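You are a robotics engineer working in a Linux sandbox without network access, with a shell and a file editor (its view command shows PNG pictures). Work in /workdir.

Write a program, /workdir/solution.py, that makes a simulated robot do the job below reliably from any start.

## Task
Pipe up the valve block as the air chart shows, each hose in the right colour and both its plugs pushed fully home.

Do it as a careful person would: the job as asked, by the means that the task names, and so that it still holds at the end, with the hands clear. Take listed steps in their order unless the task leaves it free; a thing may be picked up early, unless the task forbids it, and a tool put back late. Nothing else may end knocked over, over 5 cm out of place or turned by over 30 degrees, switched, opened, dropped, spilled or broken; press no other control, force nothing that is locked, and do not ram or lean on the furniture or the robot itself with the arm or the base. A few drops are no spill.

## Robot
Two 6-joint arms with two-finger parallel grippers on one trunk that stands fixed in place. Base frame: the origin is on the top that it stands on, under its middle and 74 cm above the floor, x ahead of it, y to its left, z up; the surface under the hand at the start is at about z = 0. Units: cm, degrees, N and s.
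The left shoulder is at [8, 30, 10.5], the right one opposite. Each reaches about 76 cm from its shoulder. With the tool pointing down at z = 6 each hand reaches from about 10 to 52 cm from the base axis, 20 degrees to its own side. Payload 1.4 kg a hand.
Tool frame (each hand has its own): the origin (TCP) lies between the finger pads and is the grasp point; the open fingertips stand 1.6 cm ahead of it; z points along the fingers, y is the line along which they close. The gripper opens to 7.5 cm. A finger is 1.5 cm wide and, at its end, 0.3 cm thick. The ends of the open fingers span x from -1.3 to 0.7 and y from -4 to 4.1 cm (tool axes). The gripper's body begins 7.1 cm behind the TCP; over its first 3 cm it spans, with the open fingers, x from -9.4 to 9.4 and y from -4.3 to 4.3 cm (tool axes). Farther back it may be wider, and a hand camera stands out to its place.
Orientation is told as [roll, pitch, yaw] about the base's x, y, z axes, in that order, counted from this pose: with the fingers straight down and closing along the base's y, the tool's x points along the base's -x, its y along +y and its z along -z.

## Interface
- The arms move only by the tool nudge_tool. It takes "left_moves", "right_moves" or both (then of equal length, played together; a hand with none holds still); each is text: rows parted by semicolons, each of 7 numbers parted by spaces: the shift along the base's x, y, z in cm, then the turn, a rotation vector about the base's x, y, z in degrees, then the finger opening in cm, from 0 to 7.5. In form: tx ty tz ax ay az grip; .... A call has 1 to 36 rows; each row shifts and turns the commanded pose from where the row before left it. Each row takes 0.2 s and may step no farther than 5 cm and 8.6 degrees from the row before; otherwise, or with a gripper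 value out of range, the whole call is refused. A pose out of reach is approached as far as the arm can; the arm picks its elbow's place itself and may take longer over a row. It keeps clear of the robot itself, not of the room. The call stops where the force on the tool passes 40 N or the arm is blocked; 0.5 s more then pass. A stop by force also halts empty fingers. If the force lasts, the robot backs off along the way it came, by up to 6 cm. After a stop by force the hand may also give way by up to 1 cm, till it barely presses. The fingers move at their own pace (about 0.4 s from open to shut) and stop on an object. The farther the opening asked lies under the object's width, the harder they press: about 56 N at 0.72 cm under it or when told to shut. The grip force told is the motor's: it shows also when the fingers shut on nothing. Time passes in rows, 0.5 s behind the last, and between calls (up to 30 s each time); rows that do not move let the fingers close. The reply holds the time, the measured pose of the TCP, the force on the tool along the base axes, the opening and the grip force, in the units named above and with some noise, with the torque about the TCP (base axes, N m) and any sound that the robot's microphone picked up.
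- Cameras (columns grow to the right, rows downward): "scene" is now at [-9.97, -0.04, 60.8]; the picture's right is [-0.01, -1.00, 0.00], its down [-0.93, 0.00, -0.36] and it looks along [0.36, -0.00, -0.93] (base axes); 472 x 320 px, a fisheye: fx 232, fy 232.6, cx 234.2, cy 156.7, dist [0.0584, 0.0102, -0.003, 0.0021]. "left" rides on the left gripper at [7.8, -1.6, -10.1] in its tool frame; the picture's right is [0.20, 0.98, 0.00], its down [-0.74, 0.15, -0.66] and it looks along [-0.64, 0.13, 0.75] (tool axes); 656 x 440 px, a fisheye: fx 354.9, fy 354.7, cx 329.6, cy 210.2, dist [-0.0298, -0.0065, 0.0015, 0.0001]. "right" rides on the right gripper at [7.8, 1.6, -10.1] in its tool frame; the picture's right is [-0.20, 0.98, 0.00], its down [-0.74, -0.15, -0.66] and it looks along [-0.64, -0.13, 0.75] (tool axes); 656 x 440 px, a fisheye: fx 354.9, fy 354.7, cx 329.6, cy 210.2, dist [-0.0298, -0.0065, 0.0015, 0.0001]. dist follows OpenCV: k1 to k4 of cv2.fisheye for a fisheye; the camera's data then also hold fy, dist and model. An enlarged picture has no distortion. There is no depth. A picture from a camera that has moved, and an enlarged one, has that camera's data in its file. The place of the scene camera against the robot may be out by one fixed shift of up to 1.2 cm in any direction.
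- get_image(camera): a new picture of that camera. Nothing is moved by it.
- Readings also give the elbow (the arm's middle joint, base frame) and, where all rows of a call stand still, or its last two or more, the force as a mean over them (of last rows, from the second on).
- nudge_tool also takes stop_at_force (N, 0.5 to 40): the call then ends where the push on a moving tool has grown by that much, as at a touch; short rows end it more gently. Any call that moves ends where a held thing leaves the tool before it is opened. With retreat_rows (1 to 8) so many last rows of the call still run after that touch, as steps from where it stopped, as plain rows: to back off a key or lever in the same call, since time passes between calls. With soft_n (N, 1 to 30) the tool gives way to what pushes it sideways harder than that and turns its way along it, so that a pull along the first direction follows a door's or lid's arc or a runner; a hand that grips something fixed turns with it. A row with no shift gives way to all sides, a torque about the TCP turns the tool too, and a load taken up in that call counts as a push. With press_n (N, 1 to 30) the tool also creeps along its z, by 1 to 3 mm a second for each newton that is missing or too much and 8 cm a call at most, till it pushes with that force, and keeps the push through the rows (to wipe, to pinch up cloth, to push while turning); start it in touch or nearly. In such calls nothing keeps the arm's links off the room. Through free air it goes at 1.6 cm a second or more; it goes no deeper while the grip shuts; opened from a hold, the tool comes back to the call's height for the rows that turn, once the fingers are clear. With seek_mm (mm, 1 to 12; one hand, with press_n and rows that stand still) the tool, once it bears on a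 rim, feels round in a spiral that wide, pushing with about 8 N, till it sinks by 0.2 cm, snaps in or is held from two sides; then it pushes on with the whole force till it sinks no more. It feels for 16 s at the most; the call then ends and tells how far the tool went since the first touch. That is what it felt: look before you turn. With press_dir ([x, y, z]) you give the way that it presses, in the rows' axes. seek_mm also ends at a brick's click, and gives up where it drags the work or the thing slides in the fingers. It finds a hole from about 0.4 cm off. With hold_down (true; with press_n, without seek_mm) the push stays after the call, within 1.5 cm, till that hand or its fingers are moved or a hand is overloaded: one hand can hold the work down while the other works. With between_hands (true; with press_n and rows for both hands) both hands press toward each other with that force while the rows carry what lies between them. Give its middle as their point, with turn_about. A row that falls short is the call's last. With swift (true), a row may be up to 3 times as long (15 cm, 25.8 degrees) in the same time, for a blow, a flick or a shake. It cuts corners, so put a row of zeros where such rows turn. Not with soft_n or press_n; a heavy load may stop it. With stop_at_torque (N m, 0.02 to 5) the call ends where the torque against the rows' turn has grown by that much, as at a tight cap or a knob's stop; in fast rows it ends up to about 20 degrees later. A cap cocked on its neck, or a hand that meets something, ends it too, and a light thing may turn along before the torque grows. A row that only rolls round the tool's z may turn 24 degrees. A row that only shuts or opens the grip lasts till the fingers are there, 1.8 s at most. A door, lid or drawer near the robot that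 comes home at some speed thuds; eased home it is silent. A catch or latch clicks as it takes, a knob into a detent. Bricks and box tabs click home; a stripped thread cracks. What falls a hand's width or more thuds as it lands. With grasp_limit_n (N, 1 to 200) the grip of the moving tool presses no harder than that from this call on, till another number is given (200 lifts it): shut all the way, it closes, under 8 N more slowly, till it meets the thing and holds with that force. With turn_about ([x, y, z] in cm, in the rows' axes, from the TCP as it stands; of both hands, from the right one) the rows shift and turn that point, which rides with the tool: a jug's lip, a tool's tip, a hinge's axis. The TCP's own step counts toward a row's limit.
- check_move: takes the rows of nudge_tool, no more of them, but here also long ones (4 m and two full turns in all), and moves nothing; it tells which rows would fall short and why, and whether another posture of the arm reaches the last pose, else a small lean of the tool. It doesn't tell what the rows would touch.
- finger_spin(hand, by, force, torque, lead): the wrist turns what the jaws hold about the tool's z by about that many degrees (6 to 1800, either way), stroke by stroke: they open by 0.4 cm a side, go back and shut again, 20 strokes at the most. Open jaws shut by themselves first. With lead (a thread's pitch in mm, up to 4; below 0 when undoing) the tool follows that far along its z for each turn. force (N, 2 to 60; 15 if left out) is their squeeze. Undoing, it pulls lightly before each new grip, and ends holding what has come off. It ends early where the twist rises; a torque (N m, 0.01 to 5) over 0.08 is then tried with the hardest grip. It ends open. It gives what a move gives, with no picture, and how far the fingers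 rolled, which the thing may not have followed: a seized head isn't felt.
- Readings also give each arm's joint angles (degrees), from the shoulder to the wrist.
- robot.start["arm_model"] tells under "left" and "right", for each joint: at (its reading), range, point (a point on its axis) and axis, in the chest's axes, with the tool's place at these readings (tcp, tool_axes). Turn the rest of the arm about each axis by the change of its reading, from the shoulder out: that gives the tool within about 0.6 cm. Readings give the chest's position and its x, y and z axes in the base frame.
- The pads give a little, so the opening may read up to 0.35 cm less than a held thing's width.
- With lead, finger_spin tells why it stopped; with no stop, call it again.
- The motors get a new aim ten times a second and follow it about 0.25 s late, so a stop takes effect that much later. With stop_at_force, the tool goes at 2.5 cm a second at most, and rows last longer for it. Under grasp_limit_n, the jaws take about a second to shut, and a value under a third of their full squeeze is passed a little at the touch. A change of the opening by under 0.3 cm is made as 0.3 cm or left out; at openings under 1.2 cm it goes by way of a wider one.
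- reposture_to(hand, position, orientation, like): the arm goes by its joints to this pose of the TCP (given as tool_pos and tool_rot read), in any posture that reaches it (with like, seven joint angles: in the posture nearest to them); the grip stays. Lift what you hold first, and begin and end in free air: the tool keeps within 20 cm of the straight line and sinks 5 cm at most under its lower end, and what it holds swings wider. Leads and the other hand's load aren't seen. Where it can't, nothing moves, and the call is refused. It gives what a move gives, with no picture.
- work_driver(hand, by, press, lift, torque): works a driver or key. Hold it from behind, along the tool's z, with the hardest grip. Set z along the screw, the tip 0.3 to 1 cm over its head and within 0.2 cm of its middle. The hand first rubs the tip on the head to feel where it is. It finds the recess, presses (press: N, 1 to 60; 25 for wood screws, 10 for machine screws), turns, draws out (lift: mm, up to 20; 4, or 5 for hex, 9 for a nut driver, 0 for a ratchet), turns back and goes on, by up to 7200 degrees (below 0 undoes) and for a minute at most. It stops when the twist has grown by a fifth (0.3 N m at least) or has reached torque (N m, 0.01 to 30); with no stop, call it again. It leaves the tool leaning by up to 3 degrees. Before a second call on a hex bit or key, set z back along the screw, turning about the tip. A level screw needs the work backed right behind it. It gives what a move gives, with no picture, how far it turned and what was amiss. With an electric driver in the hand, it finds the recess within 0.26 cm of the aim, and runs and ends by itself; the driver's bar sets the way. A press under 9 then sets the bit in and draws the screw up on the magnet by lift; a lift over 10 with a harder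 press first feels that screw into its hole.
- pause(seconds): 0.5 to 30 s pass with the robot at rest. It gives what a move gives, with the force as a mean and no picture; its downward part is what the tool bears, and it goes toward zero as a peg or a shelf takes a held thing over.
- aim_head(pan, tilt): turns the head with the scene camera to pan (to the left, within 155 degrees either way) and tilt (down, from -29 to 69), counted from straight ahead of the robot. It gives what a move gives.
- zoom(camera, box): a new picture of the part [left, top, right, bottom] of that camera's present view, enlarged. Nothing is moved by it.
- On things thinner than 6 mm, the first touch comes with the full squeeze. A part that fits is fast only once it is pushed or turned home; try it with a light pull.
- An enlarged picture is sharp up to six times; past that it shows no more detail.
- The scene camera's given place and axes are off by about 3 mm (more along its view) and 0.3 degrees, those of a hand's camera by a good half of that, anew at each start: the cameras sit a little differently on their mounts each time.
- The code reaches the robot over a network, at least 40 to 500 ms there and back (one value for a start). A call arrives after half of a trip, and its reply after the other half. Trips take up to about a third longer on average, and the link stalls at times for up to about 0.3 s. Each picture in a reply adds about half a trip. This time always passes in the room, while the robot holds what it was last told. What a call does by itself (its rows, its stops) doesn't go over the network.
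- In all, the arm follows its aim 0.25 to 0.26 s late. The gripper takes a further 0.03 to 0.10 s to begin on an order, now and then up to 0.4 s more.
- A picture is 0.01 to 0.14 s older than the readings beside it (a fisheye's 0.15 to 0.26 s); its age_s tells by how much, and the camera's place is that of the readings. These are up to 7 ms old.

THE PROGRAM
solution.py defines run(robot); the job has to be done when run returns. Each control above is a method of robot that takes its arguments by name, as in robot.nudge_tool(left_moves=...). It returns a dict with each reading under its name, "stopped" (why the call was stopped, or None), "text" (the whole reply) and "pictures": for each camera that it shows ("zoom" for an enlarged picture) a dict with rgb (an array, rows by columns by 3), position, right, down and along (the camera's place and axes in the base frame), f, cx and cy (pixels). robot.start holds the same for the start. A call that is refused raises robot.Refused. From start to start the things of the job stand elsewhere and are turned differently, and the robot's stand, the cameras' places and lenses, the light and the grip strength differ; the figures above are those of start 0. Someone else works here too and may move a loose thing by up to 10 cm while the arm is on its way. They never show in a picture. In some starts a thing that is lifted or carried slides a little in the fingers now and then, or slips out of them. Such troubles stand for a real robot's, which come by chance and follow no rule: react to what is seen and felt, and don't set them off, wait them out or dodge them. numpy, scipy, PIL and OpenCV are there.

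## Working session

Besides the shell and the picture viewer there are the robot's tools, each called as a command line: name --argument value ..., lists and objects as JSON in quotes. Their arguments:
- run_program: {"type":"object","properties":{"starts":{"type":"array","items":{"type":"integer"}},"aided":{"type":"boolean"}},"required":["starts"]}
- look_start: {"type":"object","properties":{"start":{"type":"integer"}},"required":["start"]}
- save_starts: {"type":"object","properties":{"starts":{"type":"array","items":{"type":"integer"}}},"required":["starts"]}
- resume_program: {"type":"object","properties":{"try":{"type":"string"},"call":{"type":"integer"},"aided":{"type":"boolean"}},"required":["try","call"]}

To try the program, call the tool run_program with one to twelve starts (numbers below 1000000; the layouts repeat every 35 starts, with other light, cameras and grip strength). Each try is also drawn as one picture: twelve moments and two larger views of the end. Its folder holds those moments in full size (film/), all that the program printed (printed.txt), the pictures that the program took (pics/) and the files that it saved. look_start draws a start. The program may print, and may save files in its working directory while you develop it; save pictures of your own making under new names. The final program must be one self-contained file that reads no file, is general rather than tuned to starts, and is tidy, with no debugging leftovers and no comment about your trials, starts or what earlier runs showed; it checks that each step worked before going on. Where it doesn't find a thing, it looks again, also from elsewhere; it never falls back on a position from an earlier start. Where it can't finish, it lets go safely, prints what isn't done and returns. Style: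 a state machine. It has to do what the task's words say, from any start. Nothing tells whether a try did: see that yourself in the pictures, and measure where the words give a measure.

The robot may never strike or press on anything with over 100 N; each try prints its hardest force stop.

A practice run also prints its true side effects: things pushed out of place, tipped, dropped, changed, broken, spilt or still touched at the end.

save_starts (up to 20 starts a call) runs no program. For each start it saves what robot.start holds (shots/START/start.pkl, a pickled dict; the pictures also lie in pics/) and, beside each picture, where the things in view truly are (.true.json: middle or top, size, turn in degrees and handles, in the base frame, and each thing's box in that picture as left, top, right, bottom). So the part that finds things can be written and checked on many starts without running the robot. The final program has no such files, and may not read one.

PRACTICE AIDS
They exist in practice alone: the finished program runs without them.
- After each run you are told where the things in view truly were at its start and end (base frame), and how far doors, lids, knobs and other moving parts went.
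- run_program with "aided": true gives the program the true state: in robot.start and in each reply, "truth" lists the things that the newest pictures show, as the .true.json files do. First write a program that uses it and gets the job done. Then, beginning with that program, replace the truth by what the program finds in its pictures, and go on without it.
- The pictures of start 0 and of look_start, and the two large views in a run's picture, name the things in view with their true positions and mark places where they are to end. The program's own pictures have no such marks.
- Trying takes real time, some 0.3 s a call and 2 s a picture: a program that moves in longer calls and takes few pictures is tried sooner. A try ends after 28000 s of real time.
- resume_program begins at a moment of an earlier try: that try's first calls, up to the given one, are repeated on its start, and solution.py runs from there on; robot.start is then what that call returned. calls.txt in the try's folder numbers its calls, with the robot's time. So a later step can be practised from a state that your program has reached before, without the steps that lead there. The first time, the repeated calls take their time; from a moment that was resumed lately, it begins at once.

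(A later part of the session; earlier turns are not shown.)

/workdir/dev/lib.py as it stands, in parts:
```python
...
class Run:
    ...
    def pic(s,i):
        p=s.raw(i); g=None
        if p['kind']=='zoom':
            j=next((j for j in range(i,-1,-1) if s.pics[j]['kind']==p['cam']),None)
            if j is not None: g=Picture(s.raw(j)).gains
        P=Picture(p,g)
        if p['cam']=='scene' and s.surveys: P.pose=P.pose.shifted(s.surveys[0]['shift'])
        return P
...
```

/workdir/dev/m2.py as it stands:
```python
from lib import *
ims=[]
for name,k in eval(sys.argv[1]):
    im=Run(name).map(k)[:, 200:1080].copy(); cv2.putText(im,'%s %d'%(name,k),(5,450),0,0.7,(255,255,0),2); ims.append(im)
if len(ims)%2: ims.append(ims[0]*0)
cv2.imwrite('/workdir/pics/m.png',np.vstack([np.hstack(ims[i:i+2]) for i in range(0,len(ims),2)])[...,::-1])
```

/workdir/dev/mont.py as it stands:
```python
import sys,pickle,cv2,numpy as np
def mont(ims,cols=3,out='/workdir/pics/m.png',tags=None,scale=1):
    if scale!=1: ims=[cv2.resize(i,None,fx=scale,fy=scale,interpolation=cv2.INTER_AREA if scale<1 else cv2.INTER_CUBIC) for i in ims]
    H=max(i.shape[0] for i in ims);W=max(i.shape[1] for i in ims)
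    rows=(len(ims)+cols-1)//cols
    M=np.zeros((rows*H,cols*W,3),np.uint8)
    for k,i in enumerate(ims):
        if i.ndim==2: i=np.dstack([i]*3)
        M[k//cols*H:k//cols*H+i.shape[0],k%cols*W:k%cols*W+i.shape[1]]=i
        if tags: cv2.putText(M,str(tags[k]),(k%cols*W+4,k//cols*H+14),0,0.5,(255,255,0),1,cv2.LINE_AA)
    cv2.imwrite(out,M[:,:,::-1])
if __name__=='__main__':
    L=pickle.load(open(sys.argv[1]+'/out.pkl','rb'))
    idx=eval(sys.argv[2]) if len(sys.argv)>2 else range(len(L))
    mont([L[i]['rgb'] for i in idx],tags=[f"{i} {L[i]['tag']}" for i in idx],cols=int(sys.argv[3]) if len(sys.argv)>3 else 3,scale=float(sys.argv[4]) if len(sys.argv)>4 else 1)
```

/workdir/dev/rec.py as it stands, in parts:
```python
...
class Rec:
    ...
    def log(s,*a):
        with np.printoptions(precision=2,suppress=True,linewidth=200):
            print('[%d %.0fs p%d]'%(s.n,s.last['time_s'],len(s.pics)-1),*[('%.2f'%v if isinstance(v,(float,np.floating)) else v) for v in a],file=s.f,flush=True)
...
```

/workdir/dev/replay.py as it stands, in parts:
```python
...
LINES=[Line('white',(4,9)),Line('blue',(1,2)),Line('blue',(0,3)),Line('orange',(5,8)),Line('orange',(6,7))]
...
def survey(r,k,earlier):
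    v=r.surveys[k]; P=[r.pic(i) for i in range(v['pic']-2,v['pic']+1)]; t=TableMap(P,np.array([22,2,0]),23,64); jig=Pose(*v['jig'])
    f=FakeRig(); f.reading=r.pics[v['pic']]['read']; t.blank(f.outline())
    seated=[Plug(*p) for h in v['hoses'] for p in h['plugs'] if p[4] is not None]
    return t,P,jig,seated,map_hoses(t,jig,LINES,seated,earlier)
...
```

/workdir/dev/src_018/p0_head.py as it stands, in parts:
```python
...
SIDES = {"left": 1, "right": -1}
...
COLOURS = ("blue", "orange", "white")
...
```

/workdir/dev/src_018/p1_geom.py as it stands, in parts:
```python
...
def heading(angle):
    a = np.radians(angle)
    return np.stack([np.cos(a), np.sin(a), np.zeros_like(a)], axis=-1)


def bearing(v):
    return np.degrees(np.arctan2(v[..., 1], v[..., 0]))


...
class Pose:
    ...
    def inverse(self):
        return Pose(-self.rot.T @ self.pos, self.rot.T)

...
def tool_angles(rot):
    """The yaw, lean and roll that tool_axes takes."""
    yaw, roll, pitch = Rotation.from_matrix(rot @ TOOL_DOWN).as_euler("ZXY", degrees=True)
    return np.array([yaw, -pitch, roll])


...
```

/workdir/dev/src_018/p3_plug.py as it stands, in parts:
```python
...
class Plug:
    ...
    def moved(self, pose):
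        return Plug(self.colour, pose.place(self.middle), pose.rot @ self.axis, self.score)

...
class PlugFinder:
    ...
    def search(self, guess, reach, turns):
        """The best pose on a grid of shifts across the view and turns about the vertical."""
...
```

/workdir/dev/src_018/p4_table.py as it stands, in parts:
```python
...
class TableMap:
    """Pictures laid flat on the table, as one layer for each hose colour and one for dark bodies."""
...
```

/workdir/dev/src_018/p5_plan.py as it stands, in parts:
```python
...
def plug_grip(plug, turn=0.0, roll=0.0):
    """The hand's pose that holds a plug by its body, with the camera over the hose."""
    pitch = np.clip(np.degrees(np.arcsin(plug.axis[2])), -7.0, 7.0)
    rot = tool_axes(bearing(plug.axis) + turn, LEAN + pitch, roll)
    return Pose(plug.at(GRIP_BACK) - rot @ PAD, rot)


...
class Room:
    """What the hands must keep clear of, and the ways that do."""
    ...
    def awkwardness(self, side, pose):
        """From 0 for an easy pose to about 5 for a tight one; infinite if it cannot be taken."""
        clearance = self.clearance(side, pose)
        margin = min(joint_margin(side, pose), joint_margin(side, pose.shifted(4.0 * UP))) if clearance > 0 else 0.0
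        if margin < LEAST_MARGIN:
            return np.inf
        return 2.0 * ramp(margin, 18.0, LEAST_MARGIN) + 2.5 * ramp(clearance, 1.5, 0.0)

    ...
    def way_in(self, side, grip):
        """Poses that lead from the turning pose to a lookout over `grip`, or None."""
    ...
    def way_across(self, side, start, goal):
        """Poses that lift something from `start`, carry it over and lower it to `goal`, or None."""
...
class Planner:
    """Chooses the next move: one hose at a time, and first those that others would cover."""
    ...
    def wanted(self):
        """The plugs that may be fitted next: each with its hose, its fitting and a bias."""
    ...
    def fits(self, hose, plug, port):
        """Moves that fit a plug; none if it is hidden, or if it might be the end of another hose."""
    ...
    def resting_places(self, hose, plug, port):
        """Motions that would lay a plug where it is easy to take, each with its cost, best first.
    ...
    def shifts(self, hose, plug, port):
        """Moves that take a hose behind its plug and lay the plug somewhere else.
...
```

View /workdir/pics/m.png

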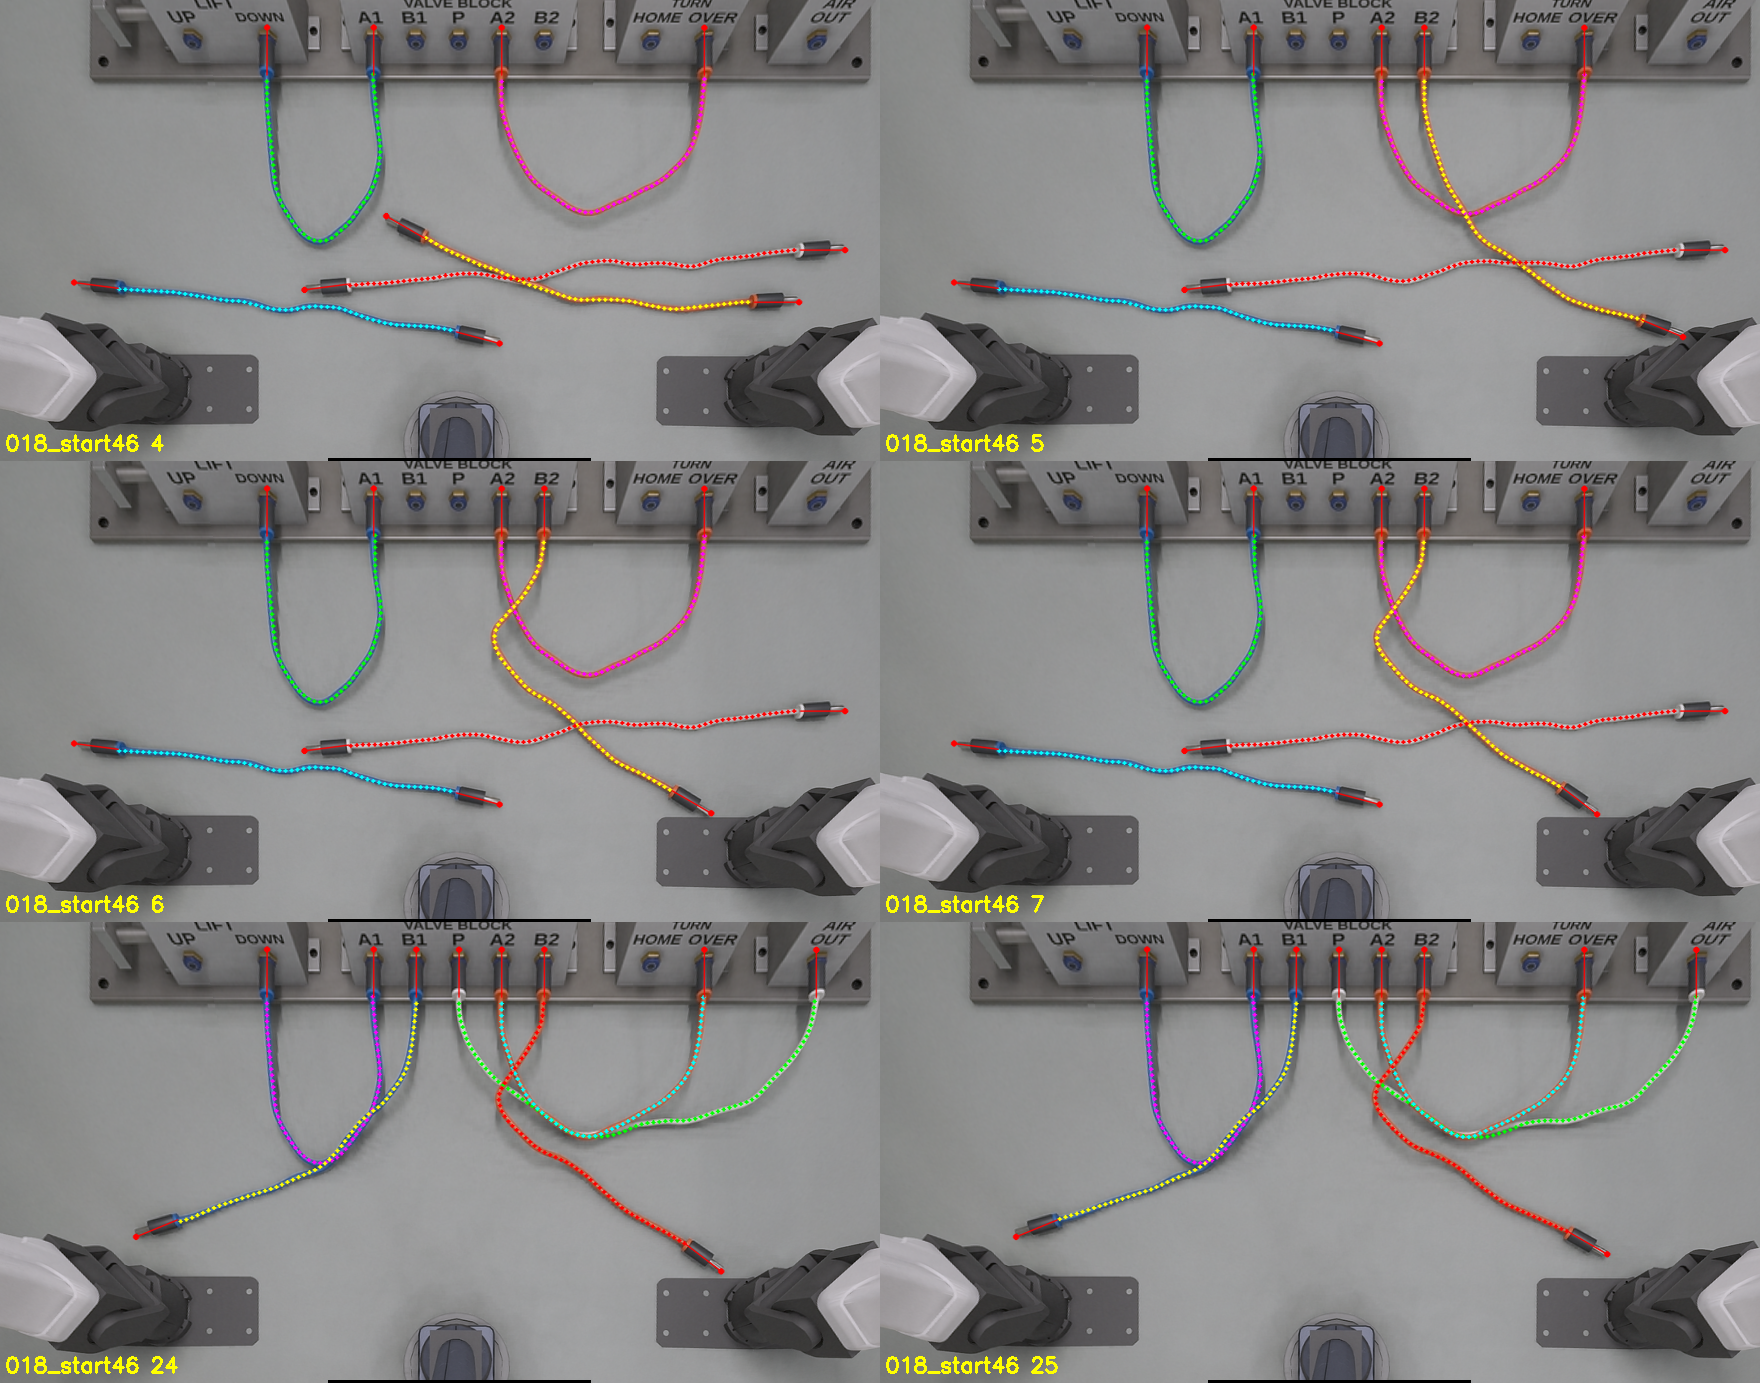

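```bash
cd /workdir/dev; cat > s5.py <<'E'
from replay import *
def state(name,k):
    r=Run(name); earlier={c:[] for c in COLOURS}
    t,P,jig,seated,H=survey(r,k,earlier); room=Room(jig,t,[p.port for p in seated]); return Planner(room,LINES,H,[],0),t,P,H
if __name__=='__main__':
  pl,t,P,H=state(sys.argv[1],int(sys.argv[2])); room=pl.room
  print({k:round(v,1) for k,v in pl.port_costs.items()})
  for hose,plug,port,bias in pl.wanted():
    if bias>-20: continue
    print('plug',plug.middle,port,'fits',sorted(round(m.cost,1) for m in pl.fits(hose,plug,port))[:4])
    for c,m in pl.resting_places(hose,plug,port):
        q=plug.moved(m); print('  place %.1f'%c,q.middle[:2],round(bearing(q.axis)))
    pl.drags=lambda *a:[]
    for m in sorted(pl.shifts(hose,plug,port),key=lambda m:m.cost)[:8]:
        q=plug.moved(m.goal@m.grip.inverse())
        print('%.1f'%m.cost,m.side,m.grip.pos,tool_angles(m.grip.rot),q.middle[:2],round(bearing(q.axis)),room.way_across(m.side,m.grip,m.goal) is not None,room.way_in(m.side,m.grip) is not None)
E
python s5.py 018_start46 6; python s5.py 018_start46 5
```

```text
{('left', 0): np.float64(0.0), ('left', 1): np.float64(0.0), ('left', 2): np.float64(0.0), ('left', 3): np.float64(0.0), ('left', 4): np.float64(0.0), ('left', 5): np.float64(0.0), ('left', 6): np.float64(0.0), ('left', 7): np.float64(inf), ('left', 8): np.float64(inf), ('left', 9): np.float64(inf), ('right', 0): np.float64(inf), ('right', 1): np.float64(inf), ('right', 2): np.float64(0.0), ('right', 3): np.float64(0.0), ('right', 4): np.float64(0.0), ('right', 5): np.float64(0.0), ('right', 6): np.float64(0.0), ('right', 7): np.float64(0.0), ('right', 8): np.float64(0.0), ('right', 9): np.float64(0.0)}
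plug [ 10.92 -23.08   0.7 ] 7 fits []
  place 3.7 [ 27.   -35.08] -55
  place 4.2 [ 27.   -39.08] -56
  place 4.5 [ 27.   -31.08] -80
  place 4.6 [ 27.   -27.08] -54
  place 5.0 [ 27.   -35.08] -80
  place 5.4 [ 27.   -31.08] -55
  place 5.5 [ 27.   -39.08] -81
  place 6.0 [ 24.   -35.08] -86
  place 6.2 [ 24.   -39.08] -85
  place 6.9 [ 24.   -27.08] -62
  place 7.0 [ 24.   -31.08] -61
  place 7.0 [27.    0.92] 54
  place 7.2 [24.    0.92] 115
  place 7.2 [24.    0.92] 90
  place 7.4 [21.    0.92] 116
5.5 right [ 15.76 -14.63   1.18] [49.46  8.    0.  ] [ 27.   -35.08] -55 False True
5.8 right [ 16.56 -13.74   1.18] [47.96  8.    0.  ] [ 27.   -35.08] -55 False True
6.7 left [ 16.78 -13.5    1.13] [-132.04   25.      0.  ] [ 27.   -27.08] -54 True True
6.7 left [ 15.97 -14.38   1.13] [-130.54   25.      0.  ] [ 27.   -27.08] -54 True True
6.9 left [ 15.17 -15.28   1.13] [-123.04   25.      0.  ] [ 27.   -27.08] -54 True True
7.8 right [ 15.57 -14.47   1.2 ] [ 49.46   8.   -21.  ] [ 27.   -35.08] -55 False True
8.1 right [ 14.79 -15.42   1.2 ] [ 56.96   8.   -21.  ] [ 27.   -31.08] -80 False True
8.1 right [ 16.38 -13.58   1.2 ] [ 47.96   8.   -21.  ] [ 27.   -35.08] -55 False True
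{('left', 0): np.float64(0.0), ('left', 1): np.float64(0.0), ('left', 2): np.float64(0.0), ('left', 3): np.float64(0.0), ('left', 4): np.float64(0.0), ('left', 5): np.float64(0.0), ('left', 6): np.float64(0.0), ('left', 7): np.float64(inf), ('left', 8): np.float64(inf), ('left', 9): np.float64(inf), ('right', 0): np.float64(inf), ('right', 1): np.float64(inf), ('right', 2): np.float64(0.0), ('right', 3): np.float64(0.0), ('right', 4): np.float64(0.0), ('right', 5): np.float64(0.0), ('right', 6): np.float64(0.0), ('right', 7): np.float64(0.0), ('right', 8): np.float64(0.0), ('right', 9): np.float64(0.0)}
plug [ 12.19 -32.11   0.7 ] 7 fits []
  place 1.7 [ 27.   -40.11] -77
  place 1.8 [ 27.   -36.11] -76
  place 2.3 [ 27.   -32.11] -75
  place 3.4 [ 27.   -28.11] -48
  place 3.4 [ 27.   -32.11] -50
  place 3.6 [ 27.   -36.11] -51
  place 4.7 [ 27.   -28.11] -73
  place 5.7 [ 24.   -36.11] -83
  place 6.1 [12.   -8.11] 148
  place 6.6 [ 24.   -32.11] -83
  place 6.8 [ 27.   -24.11] -45
  place 7.2 [ 24.   -28.11] -58
  place 7.7 [ 24.   -32.11] -58
  place 8.0 [ 24.   -36.11] -58
  place 8.4 [ 24.   -24.11] -59
```

```bash
cd /workdir/dev; cat > s6.py <<'E'
from lib import *
import matplotlib; matplotlib.use('Agg'); import matplotlib.pyplot as plt
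r=Run('018_start46'); v=r.surveys[0]; jig=Pose(*v['jig']); P=[r.pic(i) for i in range(v['pic']-2,v['pic']+1)]; t=TableMap(P,np.array([22,2,0]),23,64)
room=Room(jig,t,[])
fig,ax=plt.subplots(2,1,figsize=(16,12))
for a,side in zip(ax,SIDES):
    for x in np.arange(2,36,2.):
        for y in np.arange(-52,53,2.):
            for yaw in range(-180,180,30):
                p=Plug('blue',np.array([x,y,.7]),heading(yaw)); w=room.awkwardness(side,plug_grip(p))
                if np.isfinite(w): a.plot([-y,-y-0.9*p.axis[1]],[x,x+0.9*p.axis[0]],c='g' if w<1 else 'orange' if w<3 else 'r',lw=1)
    a.set_aspect('equal'); a.set_title(side)
plt.tight_layout(); plt.savefig('/workdir/pics/m.png')
E
python s6.py
```

```text
Traceback (most recent call last):
  File "/workdir/dev/s6.py", line 2, in <module>
    import matplotlib; matplotlib.use('Agg'); import matplotlib.pyplot as plt
    ^^^^^^^^^^^^^^^^^
ModuleNotFoundError: No module named 'matplotlib'
```

```bash
cd /workdir/dev; cat > s6.py <<'E'
from lib import *
r=Run('018_start46'); v=r.surveys[0]; jig=Pose(*v['jig']); P=[r.pic(i) for i in range(v['pic']-2,v['pic']+1)]; t=TableMap(P,np.array([22,2,0]),23,64)
room=Room(jig,t,[]); S=15; ims=[]
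for side in ['right']:
    im=np.full((42*S,112*S,3),255,np.uint8); px=lambda x,y:(int((56-y)*S),int((40-x)*S))
    for x in range(0,41,10): cv2.line(im,px(x,56),px(x,-56),(200,200,200)); cv2.putText(im,str(x),px(x,55),0,.5,(0,0,0))
    for y in range(-50,51,10): cv2.line(im,px(0,y),px(40,y),(200,200,200)); cv2.putText(im,str(y),px(38,y),0,.5,(0,0,0))
    for x in np.arange(2,36,2.):
        for y in np.arange(-52,53,2.):
            for yaw in range(-180,180,20):
                p=Plug('blue',np.array([x,y,.7]),heading(yaw)); w=room.awkwardness(side,plug_grip(p))
                if np.isfinite(w): cv2.line(im,px(x,y),px(x+.9*p.axis[0],y+.9*p.axis[1]),(0,160,0) if w<1 else (0,160,255) if w<3 else (0,0,255),1,cv2.LINE_AA)
    ims.append(im)
cv2.imwrite('/workdir/pics/m.png',np.vstack(ims))
E
time python s6.py
```

```text
real	0m3.878s
user	0m3.953s
sys	0m0.120s
```

View /workdir/pics/m.png

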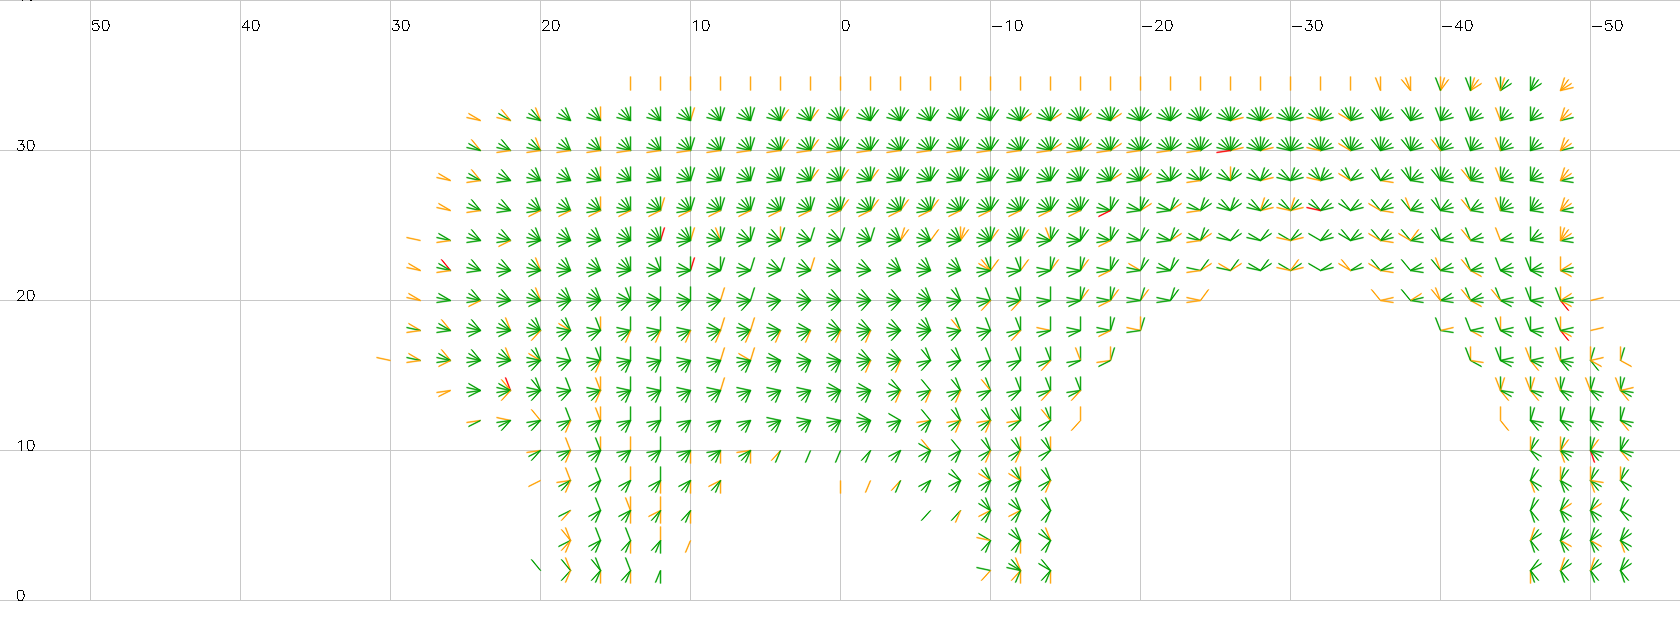

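```bash
cd /workdir/dev; grep "MOVE\|SNAG" ../runs/018_start51/log.txt | cat -n | sed -n 11,52p | cut -c1-210 | sed 's/port None (0.0, 0.0)//'; python m2.py "[('018_start51',k) for k in (11,12,13,14,15,16,18,20)]"
```

```text
    11	[377 661s p166] MOVE shift 2.16 left blue [27.13 -5.64  0.7 ] -52.50  grip [24.36 -2.11  1.18] [-48.02   8.     0.  ] goal [23.63  2.84  2.08]
    12	[396 710s p173] MOVE fit 0.08 left blue [24.07 -2.68  0.7 ] -60.00 port 2 (0, 0) grip [23.19 -1.14  1.57] [-60.  38.  -0.] goal [29.78  7.57  5.37]
    13	[446 795s p194] MOVE shift 2.28 left white [17.53 29.75  0.7 ] 97.50  grip [18.17 20.9   1.18] [-87.   8.   0.] goal [20.96 32.87  2.08]
    14	[465 846s p201] MOVE fit 0.00 left white [20.53 41.75  0.7 ] 97.50 port 4 (0, 0) grip [20.76 39.98  1.57] [97.5 38.   0. ] goal [29.78 -0.43  5.37]
    15	[515 942s p221] MOVE shift 8.69 left white [ 16.41 -30.91   0.7 ] -67.50  grip [ 12.29 -14.69   1.13] [-91.51  25.     0.  ] goal [16.57 -5.66  2.03]
    16	[534 992s p228] MOVE shift 6.02 right white [ 11.94 -26.33   0.7 ] -75.00  grip [  9.98 -14.75   1.2 ] [98.98  8.   21.  ] goal [ 19.52 -21.28   2.1 ]
    17	[537 1009s p229] SNAG the hose is not where it was 
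    18	[546 1022s p235] MOVE shift 8.68 right white [ 11.94 -26.33   0.7 ] -75.00  grip [  9.82 -11.2    1.18] [80.98  8.    0.  ] goal [15.12 -2.72  2.08]
    19	[565 1072s p242] MOVE shift 8.16 right white [  8.94 -19.53   0.7 ] -75.00  grip [ 6.83 -6.46  1.2 ] [80.98  8.   21.  ] goal [ 16.81 -19.07   2.1 ]
    20	[584 1125s p249] MOVE shift 5.80 right white [ 11.85 -27.07   0.7 ] -172.50  grip [ 18.77 -22.16   1.18] [94.47  8.    0.  ] goal [ 26.97 -16.43   2.08]
    21	[587 1141s p250] SNAG the hose is not where it was 
    22	[596 1154s p256] MOVE shift 5.97 left white [ 11.29 -29.21   0.7 ] -157.50  grip [ 16.06 -19.14   1.13] [-76.51  25.     0.  ] goal [ 20.56 -10.21   2.03]
    23	[615 1206s p263] MOVE shift 8.77 left white [ 12.93 -31.64   0.7 ] -52.50  grip [ 12.93 -13.76   1.13] [-109.51   25.      0.  ] goal [19.3  -6.05  2.03]
    24	[634 1257s p270] MOVE shift 5.95 left white [ 10.96 -29.33   0.7 ] -142.50  grip [ 15.41 -20.37   1.13] [-70.51  25.     0.  ] goal [ 20.12 -11.55   2.03]
    25	[653 1309s p277] MOVE shift 6.74 left white [ 13.21 -30.39   0.7 ] -135.00  grip [ 15.04 -18.37   1.13] [-75.02  25.     0.  ] goal [16.68 -8.5   2.03]
    26	[672 1360s p284] MOVE shift 4.67 left white [ 10.52 -25.28   0.7 ] -120.00  grip [ 13.72 -19.69   1.13] [-102.02   25.      0.  ] goal [ 18.85 -11.1    2.03]
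    27	[691 1413s p291] MOVE shift 8.08 right white [  9.93 -25.55   0.7 ] -97.50  grip [ 10.1  -11.66   1.18] [86.98  8.    0.  ] goal [16.62 -4.07  2.08]
    28	[710 1462s p298] MOVE shift 8.23 right white [  7.12 -18.68   0.7 ] -120.00  grip [ 10.36 -10.73   1.2 ] [94.49  8.   21.  ] goal [19.1  -5.86  2.1 ]
    29	[713 1479s p299] SNAG the hose is not where it was 
    30	[722 1493s p305] MOVE shift 9.36 left white [  6.92 -18.68   0.7 ] -120.00  grip [14.38  3.5   1.13] [-136.52   25.      0.  ] goal [17.48 13.01  2.03]
    31	[741 1547s p312] MOVE shift 7.17 left white [ 2.29 -5.21  0.7 ] -157.50  grip [12.79  6.95  1.13] [-121.51   25.      0.  ] goal [19.35 14.5   2.03]
    32	[760 1599s p319] MOVE shift 7.31 left white [-3.51  7.28  0.6 ] 161.98  grip [12.62 10.58  1.18] [-156.02    8.      0.  ] goal [22.41 12.59  2.08]
    33	[779 1654s p326] MOVE shift 9.25 left white [-6.91  7.64  0.6 ] 179.98  grip [14.05  9.91  1.18] [-166.52    8.      0.  ] goal [22.36  4.35  2.08]
    34	[798 1711s p333] MOVE shift 13.78 left white [23.78 13.26  0.6 ] 113.98  grip [25.7   8.95  1.18] [-66.02   8.     0.  ] goal [22.94 -0.66  2.08]
    35	[807 1746s p334] SNAG stopped in row 8 (left hand): the force on the tool changed by as much as was asked; the commanded pose now lies on the row's line, as far along as the tool got 
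    36	[818 1766s p340] MOVE push 0.00 left blue [36.6   7.57  4.5 ] -0.02 port 2 (0.0, 0.0) grip [34.82  7.57  5.37] [-0.02 38.    0.  ] goal None
    37	[852 1826s p354] MOVE shift 15.66 left white [24.15 13.22  0.6 ] 111.99  grip [26.79  5.95  1.13] [-77.06  25.     0.  ] goal [30.14 -3.47  2.03]
    38	[861 1857s p355] SNAG stopped in row 13 (left hand): the force on the tool changed by as much as was asked; the commanded pose now lies on the row's line, as far along as the tool got 
    39	[872 1877s p361] MOVE shift 3.58 left white [4.72 2.48 0.7 ] 150.00  grip [14.07  1.78  1.13] [-130.51   25.      0.  ] goal [20.33  6.17  2.03]
    40	[891 1930s p368] MOVE shift 4.71 left white [4.32 3.48 0.7 ] 150.00  grip [13.98  3.63  1.13] [-132.02   25.      0.  ] goal [20.94  7.8   2.03]
    41	[910 1983s p375] MOVE shift 5.19 left white [1.69 6.41 0.7 ] 157.50  grip [11.88  6.14  1.13] [-144.02   25.      0.  ] goal [21.86  5.62  2.03]
    42	[929 2037s p382] MOVE shift 4.15 left white [ 6.85 -0.53  0.7 ] 172.50  grip [15.88  1.67  1.18] [-118.51    8.      0.  ] goal [23.58  7.92  2.08]
    43	[948 2090s p389] MOVE shift 5.58 left white [1.09 5.21 0.7 ] 157.50  grip [12.06  5.73  1.13] [-142.51   25.      0.  ] goal [22.05  6.    2.03]
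    44	[967 2143s p396] MOVE shift 4.26 left white [6.65 0.47 0.7 ] 172.50  grip [14.55  1.07  1.13] [-138.02   25.      0.  ] goal [19.88 -4.3   2.03]
    45	[986 2195s p403] MOVE shift 4.20 right white [11.89 -8.21  0.7 ] -157.50  grip [15.54 -6.56  1.13] [28.48 25.    0.  ] goal [24.63 -2.38  2.03]
    46	[1005 2246s p410] MOVE shift 4.19 left white [ 12.32 -10.08   0.7 ] -150.00  grip [16.33 -7.68  1.18] [-142.52    8.      0.  ] goal [24.91 -2.54  2.08]
    47	[1024 2299s p417] MOVE shift 4.42 right white [ 15.41 -11.19   0.7 ] -135.00  grip [18.36 -8.54  1.13] [43.48 25.    0.  ] goal [25.79 -1.84  2.03]
    48	[1043 2348s p424] MOVE shift 4.20 left white [ 13.36 -10.53   0.7 ] -142.50  grip [16.89 -7.96  1.18] [-139.52    8.      0.  ] goal [24.96 -2.05  2.08]
    49	[1062 2401s p431] MOVE shift 4.54 left white [ 16.01 -11.39   0.7 ] -135.00  grip [19.39 -8.2   1.18] [-130.52    8.      0.  ] goal [26.65 -1.32  2.08]
    50	[1081 2452s p438] MOVE shift 4.38 right white [ 18.21 -11.99   0.7 ] -135.00  grip [22.11 -6.18  1.18] [85.5  8.   0. ] goal [18.52  9.47  2.08]
    51	[1100 2505s p445] MOVE fit 1.27 right white [ 4.87 15.64  0.7 ] 127.50 port 9 (0, 14) grip [ 6.11 14.35  1.54] [127.5  38.   14. ] goal [ 29.77 -33.93   5.37]
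```

View /workdir/pics/m.png

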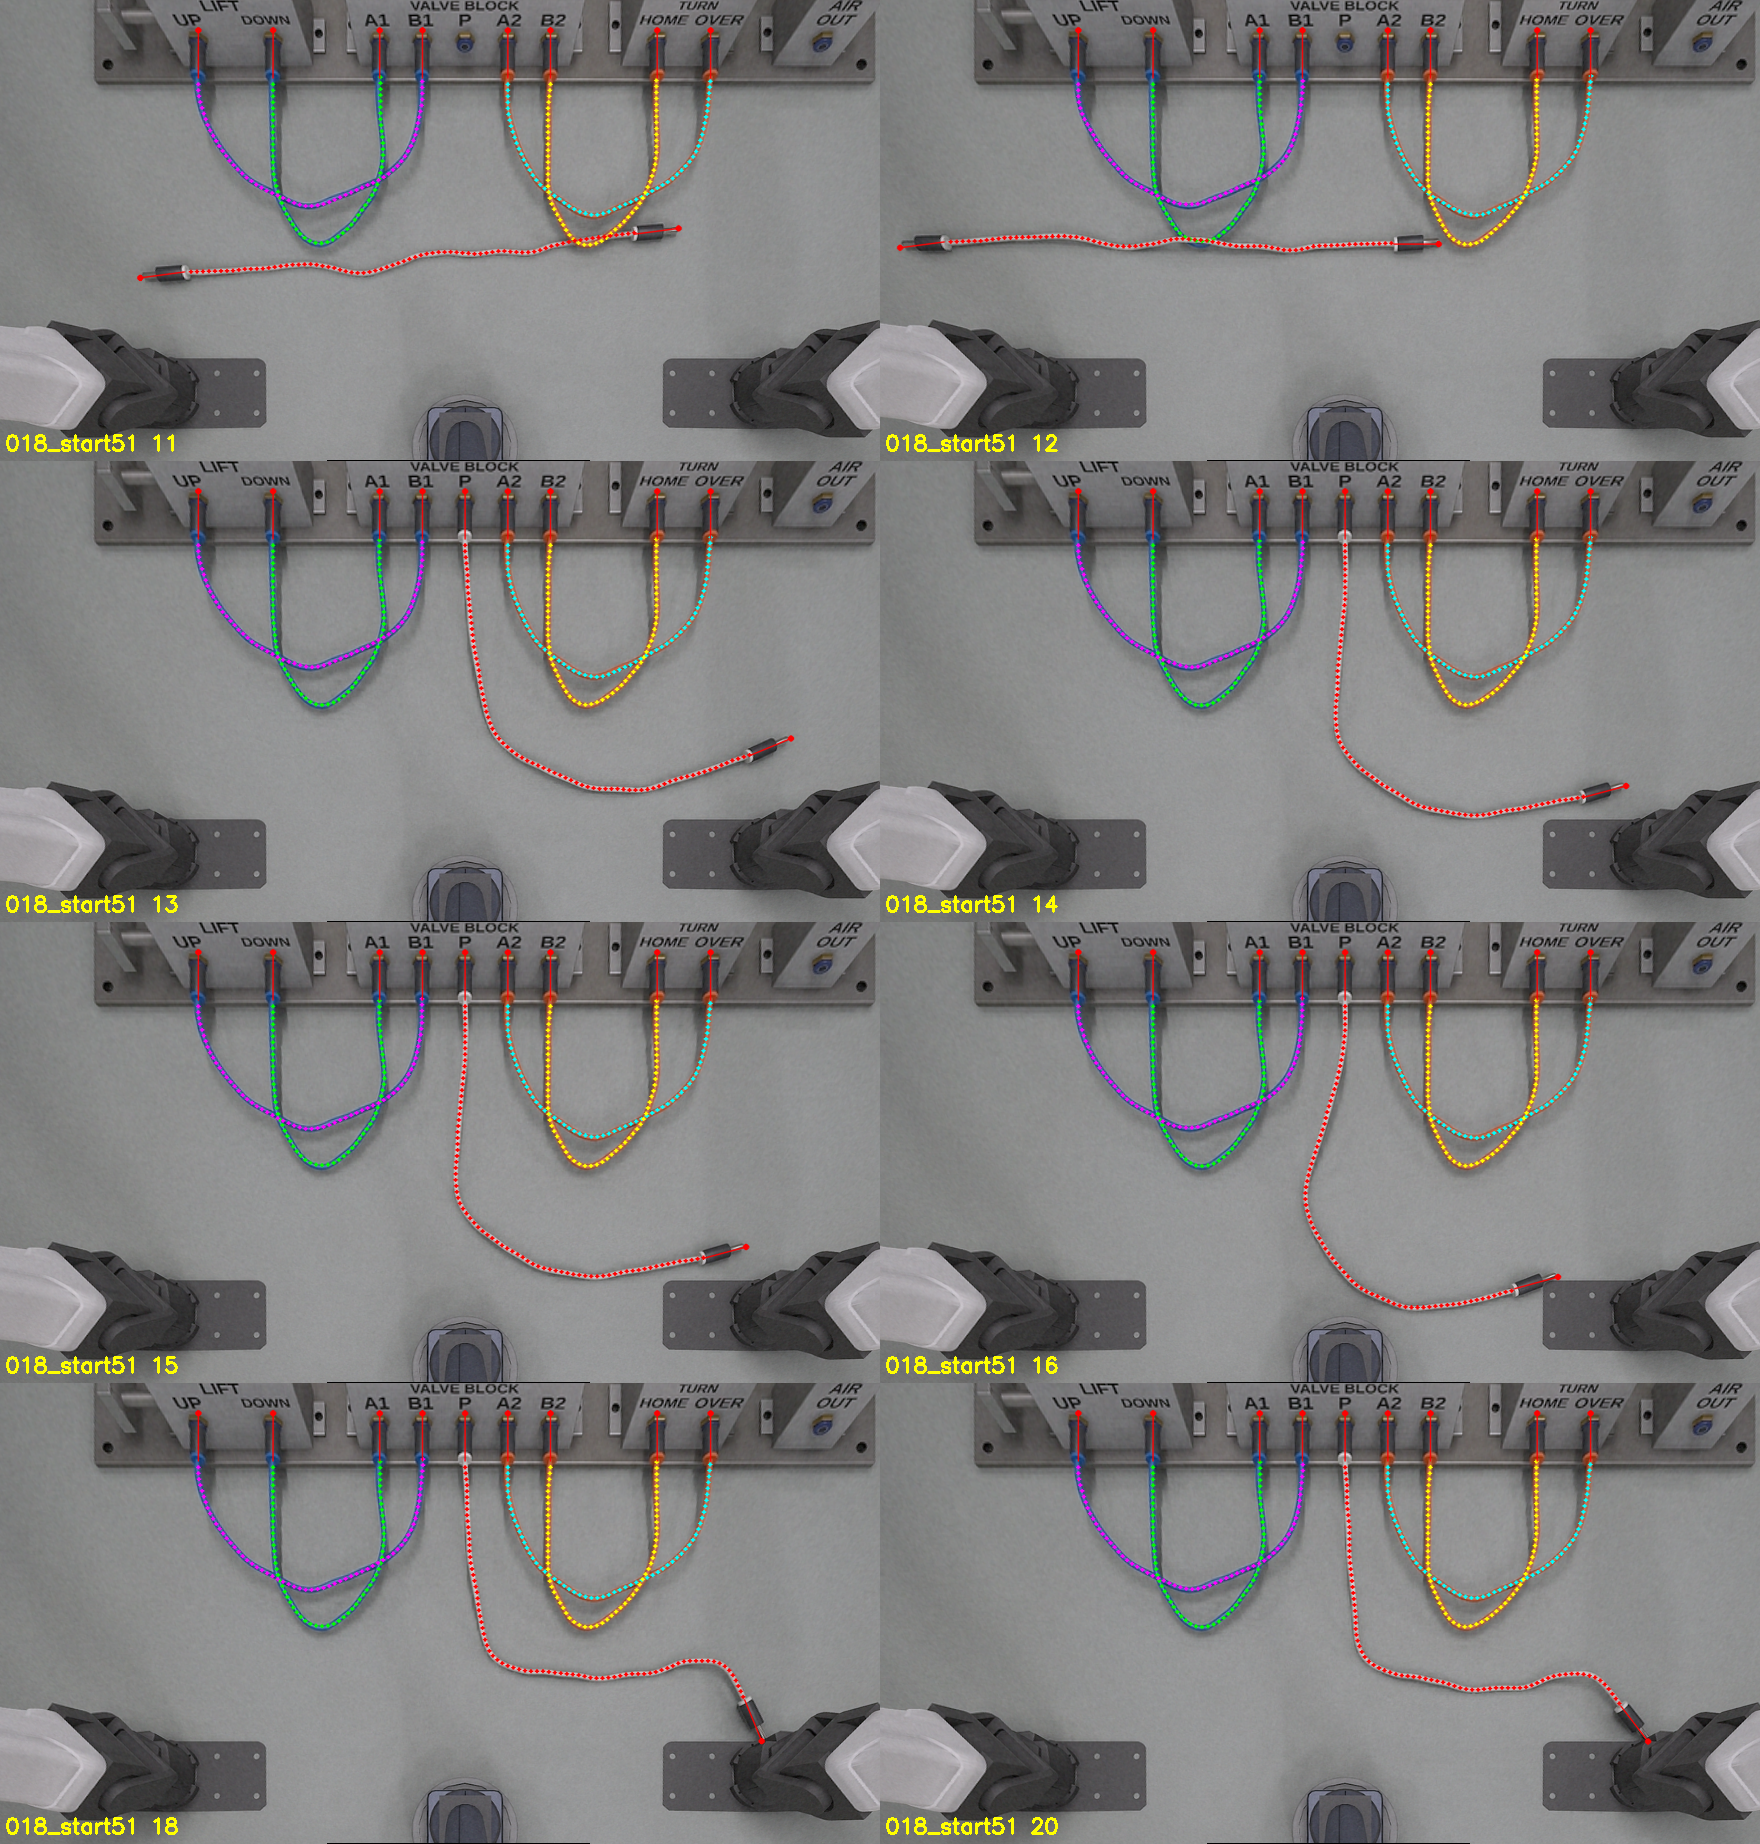

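```bash
cd /workdir/dev; cat > s7.py <<'E'
import glob,re,collections
rows=collections.defaultdict(list)
LINE={4:(4,9),9:(4,9),1:(1,2),2:(1,2),0:(0,3),3:(0,3),5:(5,8),8:(5,8),6:(6,7),7:(6,7)}
for d in sorted(glob.glob('/workdir/runs/01[678]_*')):
    L=open(d+'/log.txt').read().split('\n'); ev=[]
    for l in L:
        if 'MOVE' in l:
            w=l.split('MOVE')[1].split(); pos=[float(x) for x in re.search(r'\[([^]]*)\] (\S+)',l.split('MOVE')[1]).group(1).split()]; b=float(re.search(r'\[([^]]*)\] (\S+)',l.split('MOVE')[1]).group(2))
            port=re.search(r'port (\S+)',l).group(1); ev.append(dict(kind=w[0],side=w[2],col=w[3],pos=pos,b=b,port=None if port=='None' else int(port),ok=False))
        if 'RESULT' in l and float(l.split()[-1])>1.1: ev[-1]['ok']=True
    pend=collections.defaultdict(list); first={}
    for e in ev:
        if e['kind']=='shift' or (e['kind']=='fit' and not e['ok']): pend[e['col']].append(e)
        elif e['kind']=='fit':
            ln=LINE[e['port']]; n=[x for x in pend.pop(e['col'],[]) if x['kind']=='shift']
            if ln not in first: first[ln]=(e,len(n))
            else:
                f,n0=first[ln]; s=(n or [e])[0]
                rows[ln,f['port']].append('%s:%d+%d(%.0f,%.0f,%.0f)'%(d[15:].replace('_start','/'),n0,len(n),*s['pos'][:2],s['b']))
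for k in sorted(rows): print(k,len(rows[k]),' '.join(rows[k])); print()
E
python s7.py
```

```text
((0, 3), 0) 9 16/12:0+12(35,2,-38) 16/7:0+1(18,7,-82) 16/8:2+1(27,8,-90) 16/9:0+2(35,3,-82) 17/14:0+0(28,9,-60) 17/17:0+0(33,0,-45) 17/2:0+0(28,-1,-60) 18/49:0+0(30,8,-52) 18/52:0+0(32,2,-38)

((0, 3), 3) 26 16/1:0+1(21,33,98) 16/10:0+0(18,43,98) 16/11:0+1(14,30,112) 16/13:1+1(20,33,90) 16/3:0+0(28,34,75) 16/4:0+0(22,31,82) 16/5:0+0(29,33,68) 16/6:0+0(32,34,60) 17/0:0+0(19,38,90) 17/15:0+0(21,33,82) 17/16:0+1(19,33,98) 17/18:0+0(26,33,68) 17/19:0+0(21,33,90) 17/38:0+0(25,34,75) 17/41:0+0(33,33,60) 17/46:0+1(14,30,105) 17/47:0+0(20,32,90) 18/18:0+0(26,33,68) 18/35:0+0(20,37,90) 18/38:0+0(25,33,82) 18/47:0+0(30,33,68) 18/48:0+1(17,32,98) 18/51:0+0(28,32,68) 18/76:0+0(33,35,68) 18/81:0+1(14,30,105) 18/82:0+0(29,34,68)

((1, 2), 1) 18 16/13:1+2(15,-3,-90) 16/3:0+2(19,-9,-90) 16/4:0+1(31,-5,-38) 16/6:0+2(35,-5,-52) 16/8:0+0(34,8,-45) 17/14:0+0(12,4,-105) 17/15:0+0(35,-4,-38) 17/16:0+3(32,-7,-45) 17/17:0+1(23,-10,-75) 17/18:1+5(13,-7,-105) 17/38:0+0(15,-8,-98) 17/41:0+1(34,-9,-60) 18/38:0+0(15,-8,-98) 18/47:0+1(24,-9,-60) 18/51:0+1(27,-6,-52) 18/52:0+1(23,-8,-75) 18/76:1+2(37,-5,-52) 18/82:0+1(23,-8,-60)

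((1, 2), 2) 17 16/1:0+1(17,34,98) 16/10:0+0(28,50,75) 16/11:0+0(27,37,68) 16/12:0+1(14,34,112) 16/5:0+0(27,36,75) 16/7:0+0(30,43,68) 16/9:0+0(21,42,90) 17/0:0+0(26,42,68) 17/19:0+0(32,37,60) 17/2:0+0(23,37,82) 17/46:0+0(27,38,75) 18/18:0+1(27,12,45) 18/35:0+0(29,41,60) 18/46:0+0(27,38,75) 18/48:0+2(13,33,105) 18/49:0+0(24,44,75) 18/81:0+0(27,36,68)

((4, 9), 4) 31 16/1:0+0(27,-29,-90) 16/10:1+0(22,-18,-45) 16/12:0+2(20,-35,-75) 16/13:0+0(24,-36,-68) 16/3:2+2(13,-31,-75) 16/4:0+0(23,-30,-105) 16/5:0+0(23,-38,-68) 16/6:0+4(16,-36,-75) 16/7:0+2(11,-24,-75) 16/8:0+1(14,-11,-98) 16/9:0+1(35,-19,-8) 17/0:3+0(28,-24,-38) 17/14:3+2(33,-9,-14) 17/15:0+1(29,-19,-98) 17/16:0+0(25,-33,-60) 17/17:1+3(16,-33,-75) 17/18:1+2(16,-37,-82) 17/2:1+2(16,-29,-60) 17/38:2+5(15,-30,-68) 17/41:0+3(16,-38,-90) 17/47:0+0(26,-35,-52) 18/18:0+18(1,-8,-120) 18/38:1+2(14,-29,-68) 18/46:0+0(20,-38,-82) 18/47:0+0(22,-37,-68) 18/48:0+0(23,-40,-82) 18/51:1+30(16,-31,-68) 18/52:1+1(15,-35,-82) 18/76:0+2(17,-36,-82) 18/81:0+0(20,-39,-75) 18/82:0+0(21,-36,-60)

((4, 9), 9) 4 16/11:0+0(18,5,98) 17/19:0+2(24,8,90) 17/46:0+0(16,5,98) 18/35:4+1(31,11,75)

((5, 8), 5) 31 16/1:0+1(17,-31,-105) 16/10:0+0(21,-21,-82) 16/11:0+0(31,-32,-52) 16/13:0+3(12,-28,-112) 16/3:0+0(28,-34,-68) 16/4:0+3(27,-34,-68) 16/5:0+0(29,-34,-68) 16/6:0+0(25,-33,-75) 16/7:0+0(31,-26,-60) 17/0:0+0(22,-26,-75) 17/14:0+0(21,-24,-98) 17/15:0+1(19,-33,-98) 17/16:0+0(27,-34,-75) 17/18:0+0(26,-32,-68) 17/19:0+2(16,-31,-112) 17/2:0+0(26,-33,-75) 17/38:0+0(26,-34,-75) 17/41:0+1(19,-34,-90) 17/46:0+0(29,-31,-60) 18/18:0+0(27,-32,-68) 18/35:0+0(24,-27,-75) 18/38:0+0(27,-34,-68) 18/46:0+0(29,-31,-60) 18/47:0+0(27,-34,-68) 18/48:0+2(11,-29,-112) 18/49:0+0(24,-24,-82) 18/51:0+0(27,-34,-75) 18/52:0+0(21,-32,-82) 18/76:0+0(21,-32,-90) 18/81:0+0(27,-32,-68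) 18/82:0+0(28,-34,-68)

((5, 8), 8) 5 16/12:0+0(31,4,52) 16/8:0+0(11,16,120) 16/9:0+1(36,1,22) 17/17:0+0(13,2,112) 17/47:0+0(26,3,68)

((6, 7), 6) 19 16/11:0+9(13,-33,-105) 16/12:0+0(22,-36,-98) 16/3:0+2(12,-34,-112) 16/5:0+2(15,-35,-105) 16/6:0+1(19,-35,-82) 16/7:0+0(28,-30,-60) 16/8:0+0(28,-21,-60) 17/14:0+0(26,-29,-82) 17/15:0+2(16,-34,-105) 17/16:0+1(16,-36,-105) 17/18:0+3(12,-32,-112) 17/38:0+2(13,-35,-105) 17/46:0+11(13,-32,-105) 17/47:0+5(16,-36,-105) 18/18:0+16(12,-33,-105) 18/38:0+2(13,-35,-105) 18/49:0+0(27,-28,-82) 18/51:0+1(16,-36,-105) 18/81:0+17(12,-33,-105)

((6, 7), 7) 16 16/1:0+2(23,10,90) 16/10:0+1(28,20,68) 16/13:0+0(34,8,38) 16/4:0+0(13,4,98) 16/9:0+1(34,8,30) 17/0:0+1(28,14,60) 17/17:0+3(35,2,22) 17/19:0+1(35,3,38) 17/2:0+1(18,9,90) 17/41:0+1(34,0,15) 18/35:0+1(27,11,75) 18/47:0+2(27,5,45) 18/48:0+0(30,7,52) 18/52:0+1(34,3,15) 18/76:0+1(35,2,22) 18/82:0+2(27,6,45)
```

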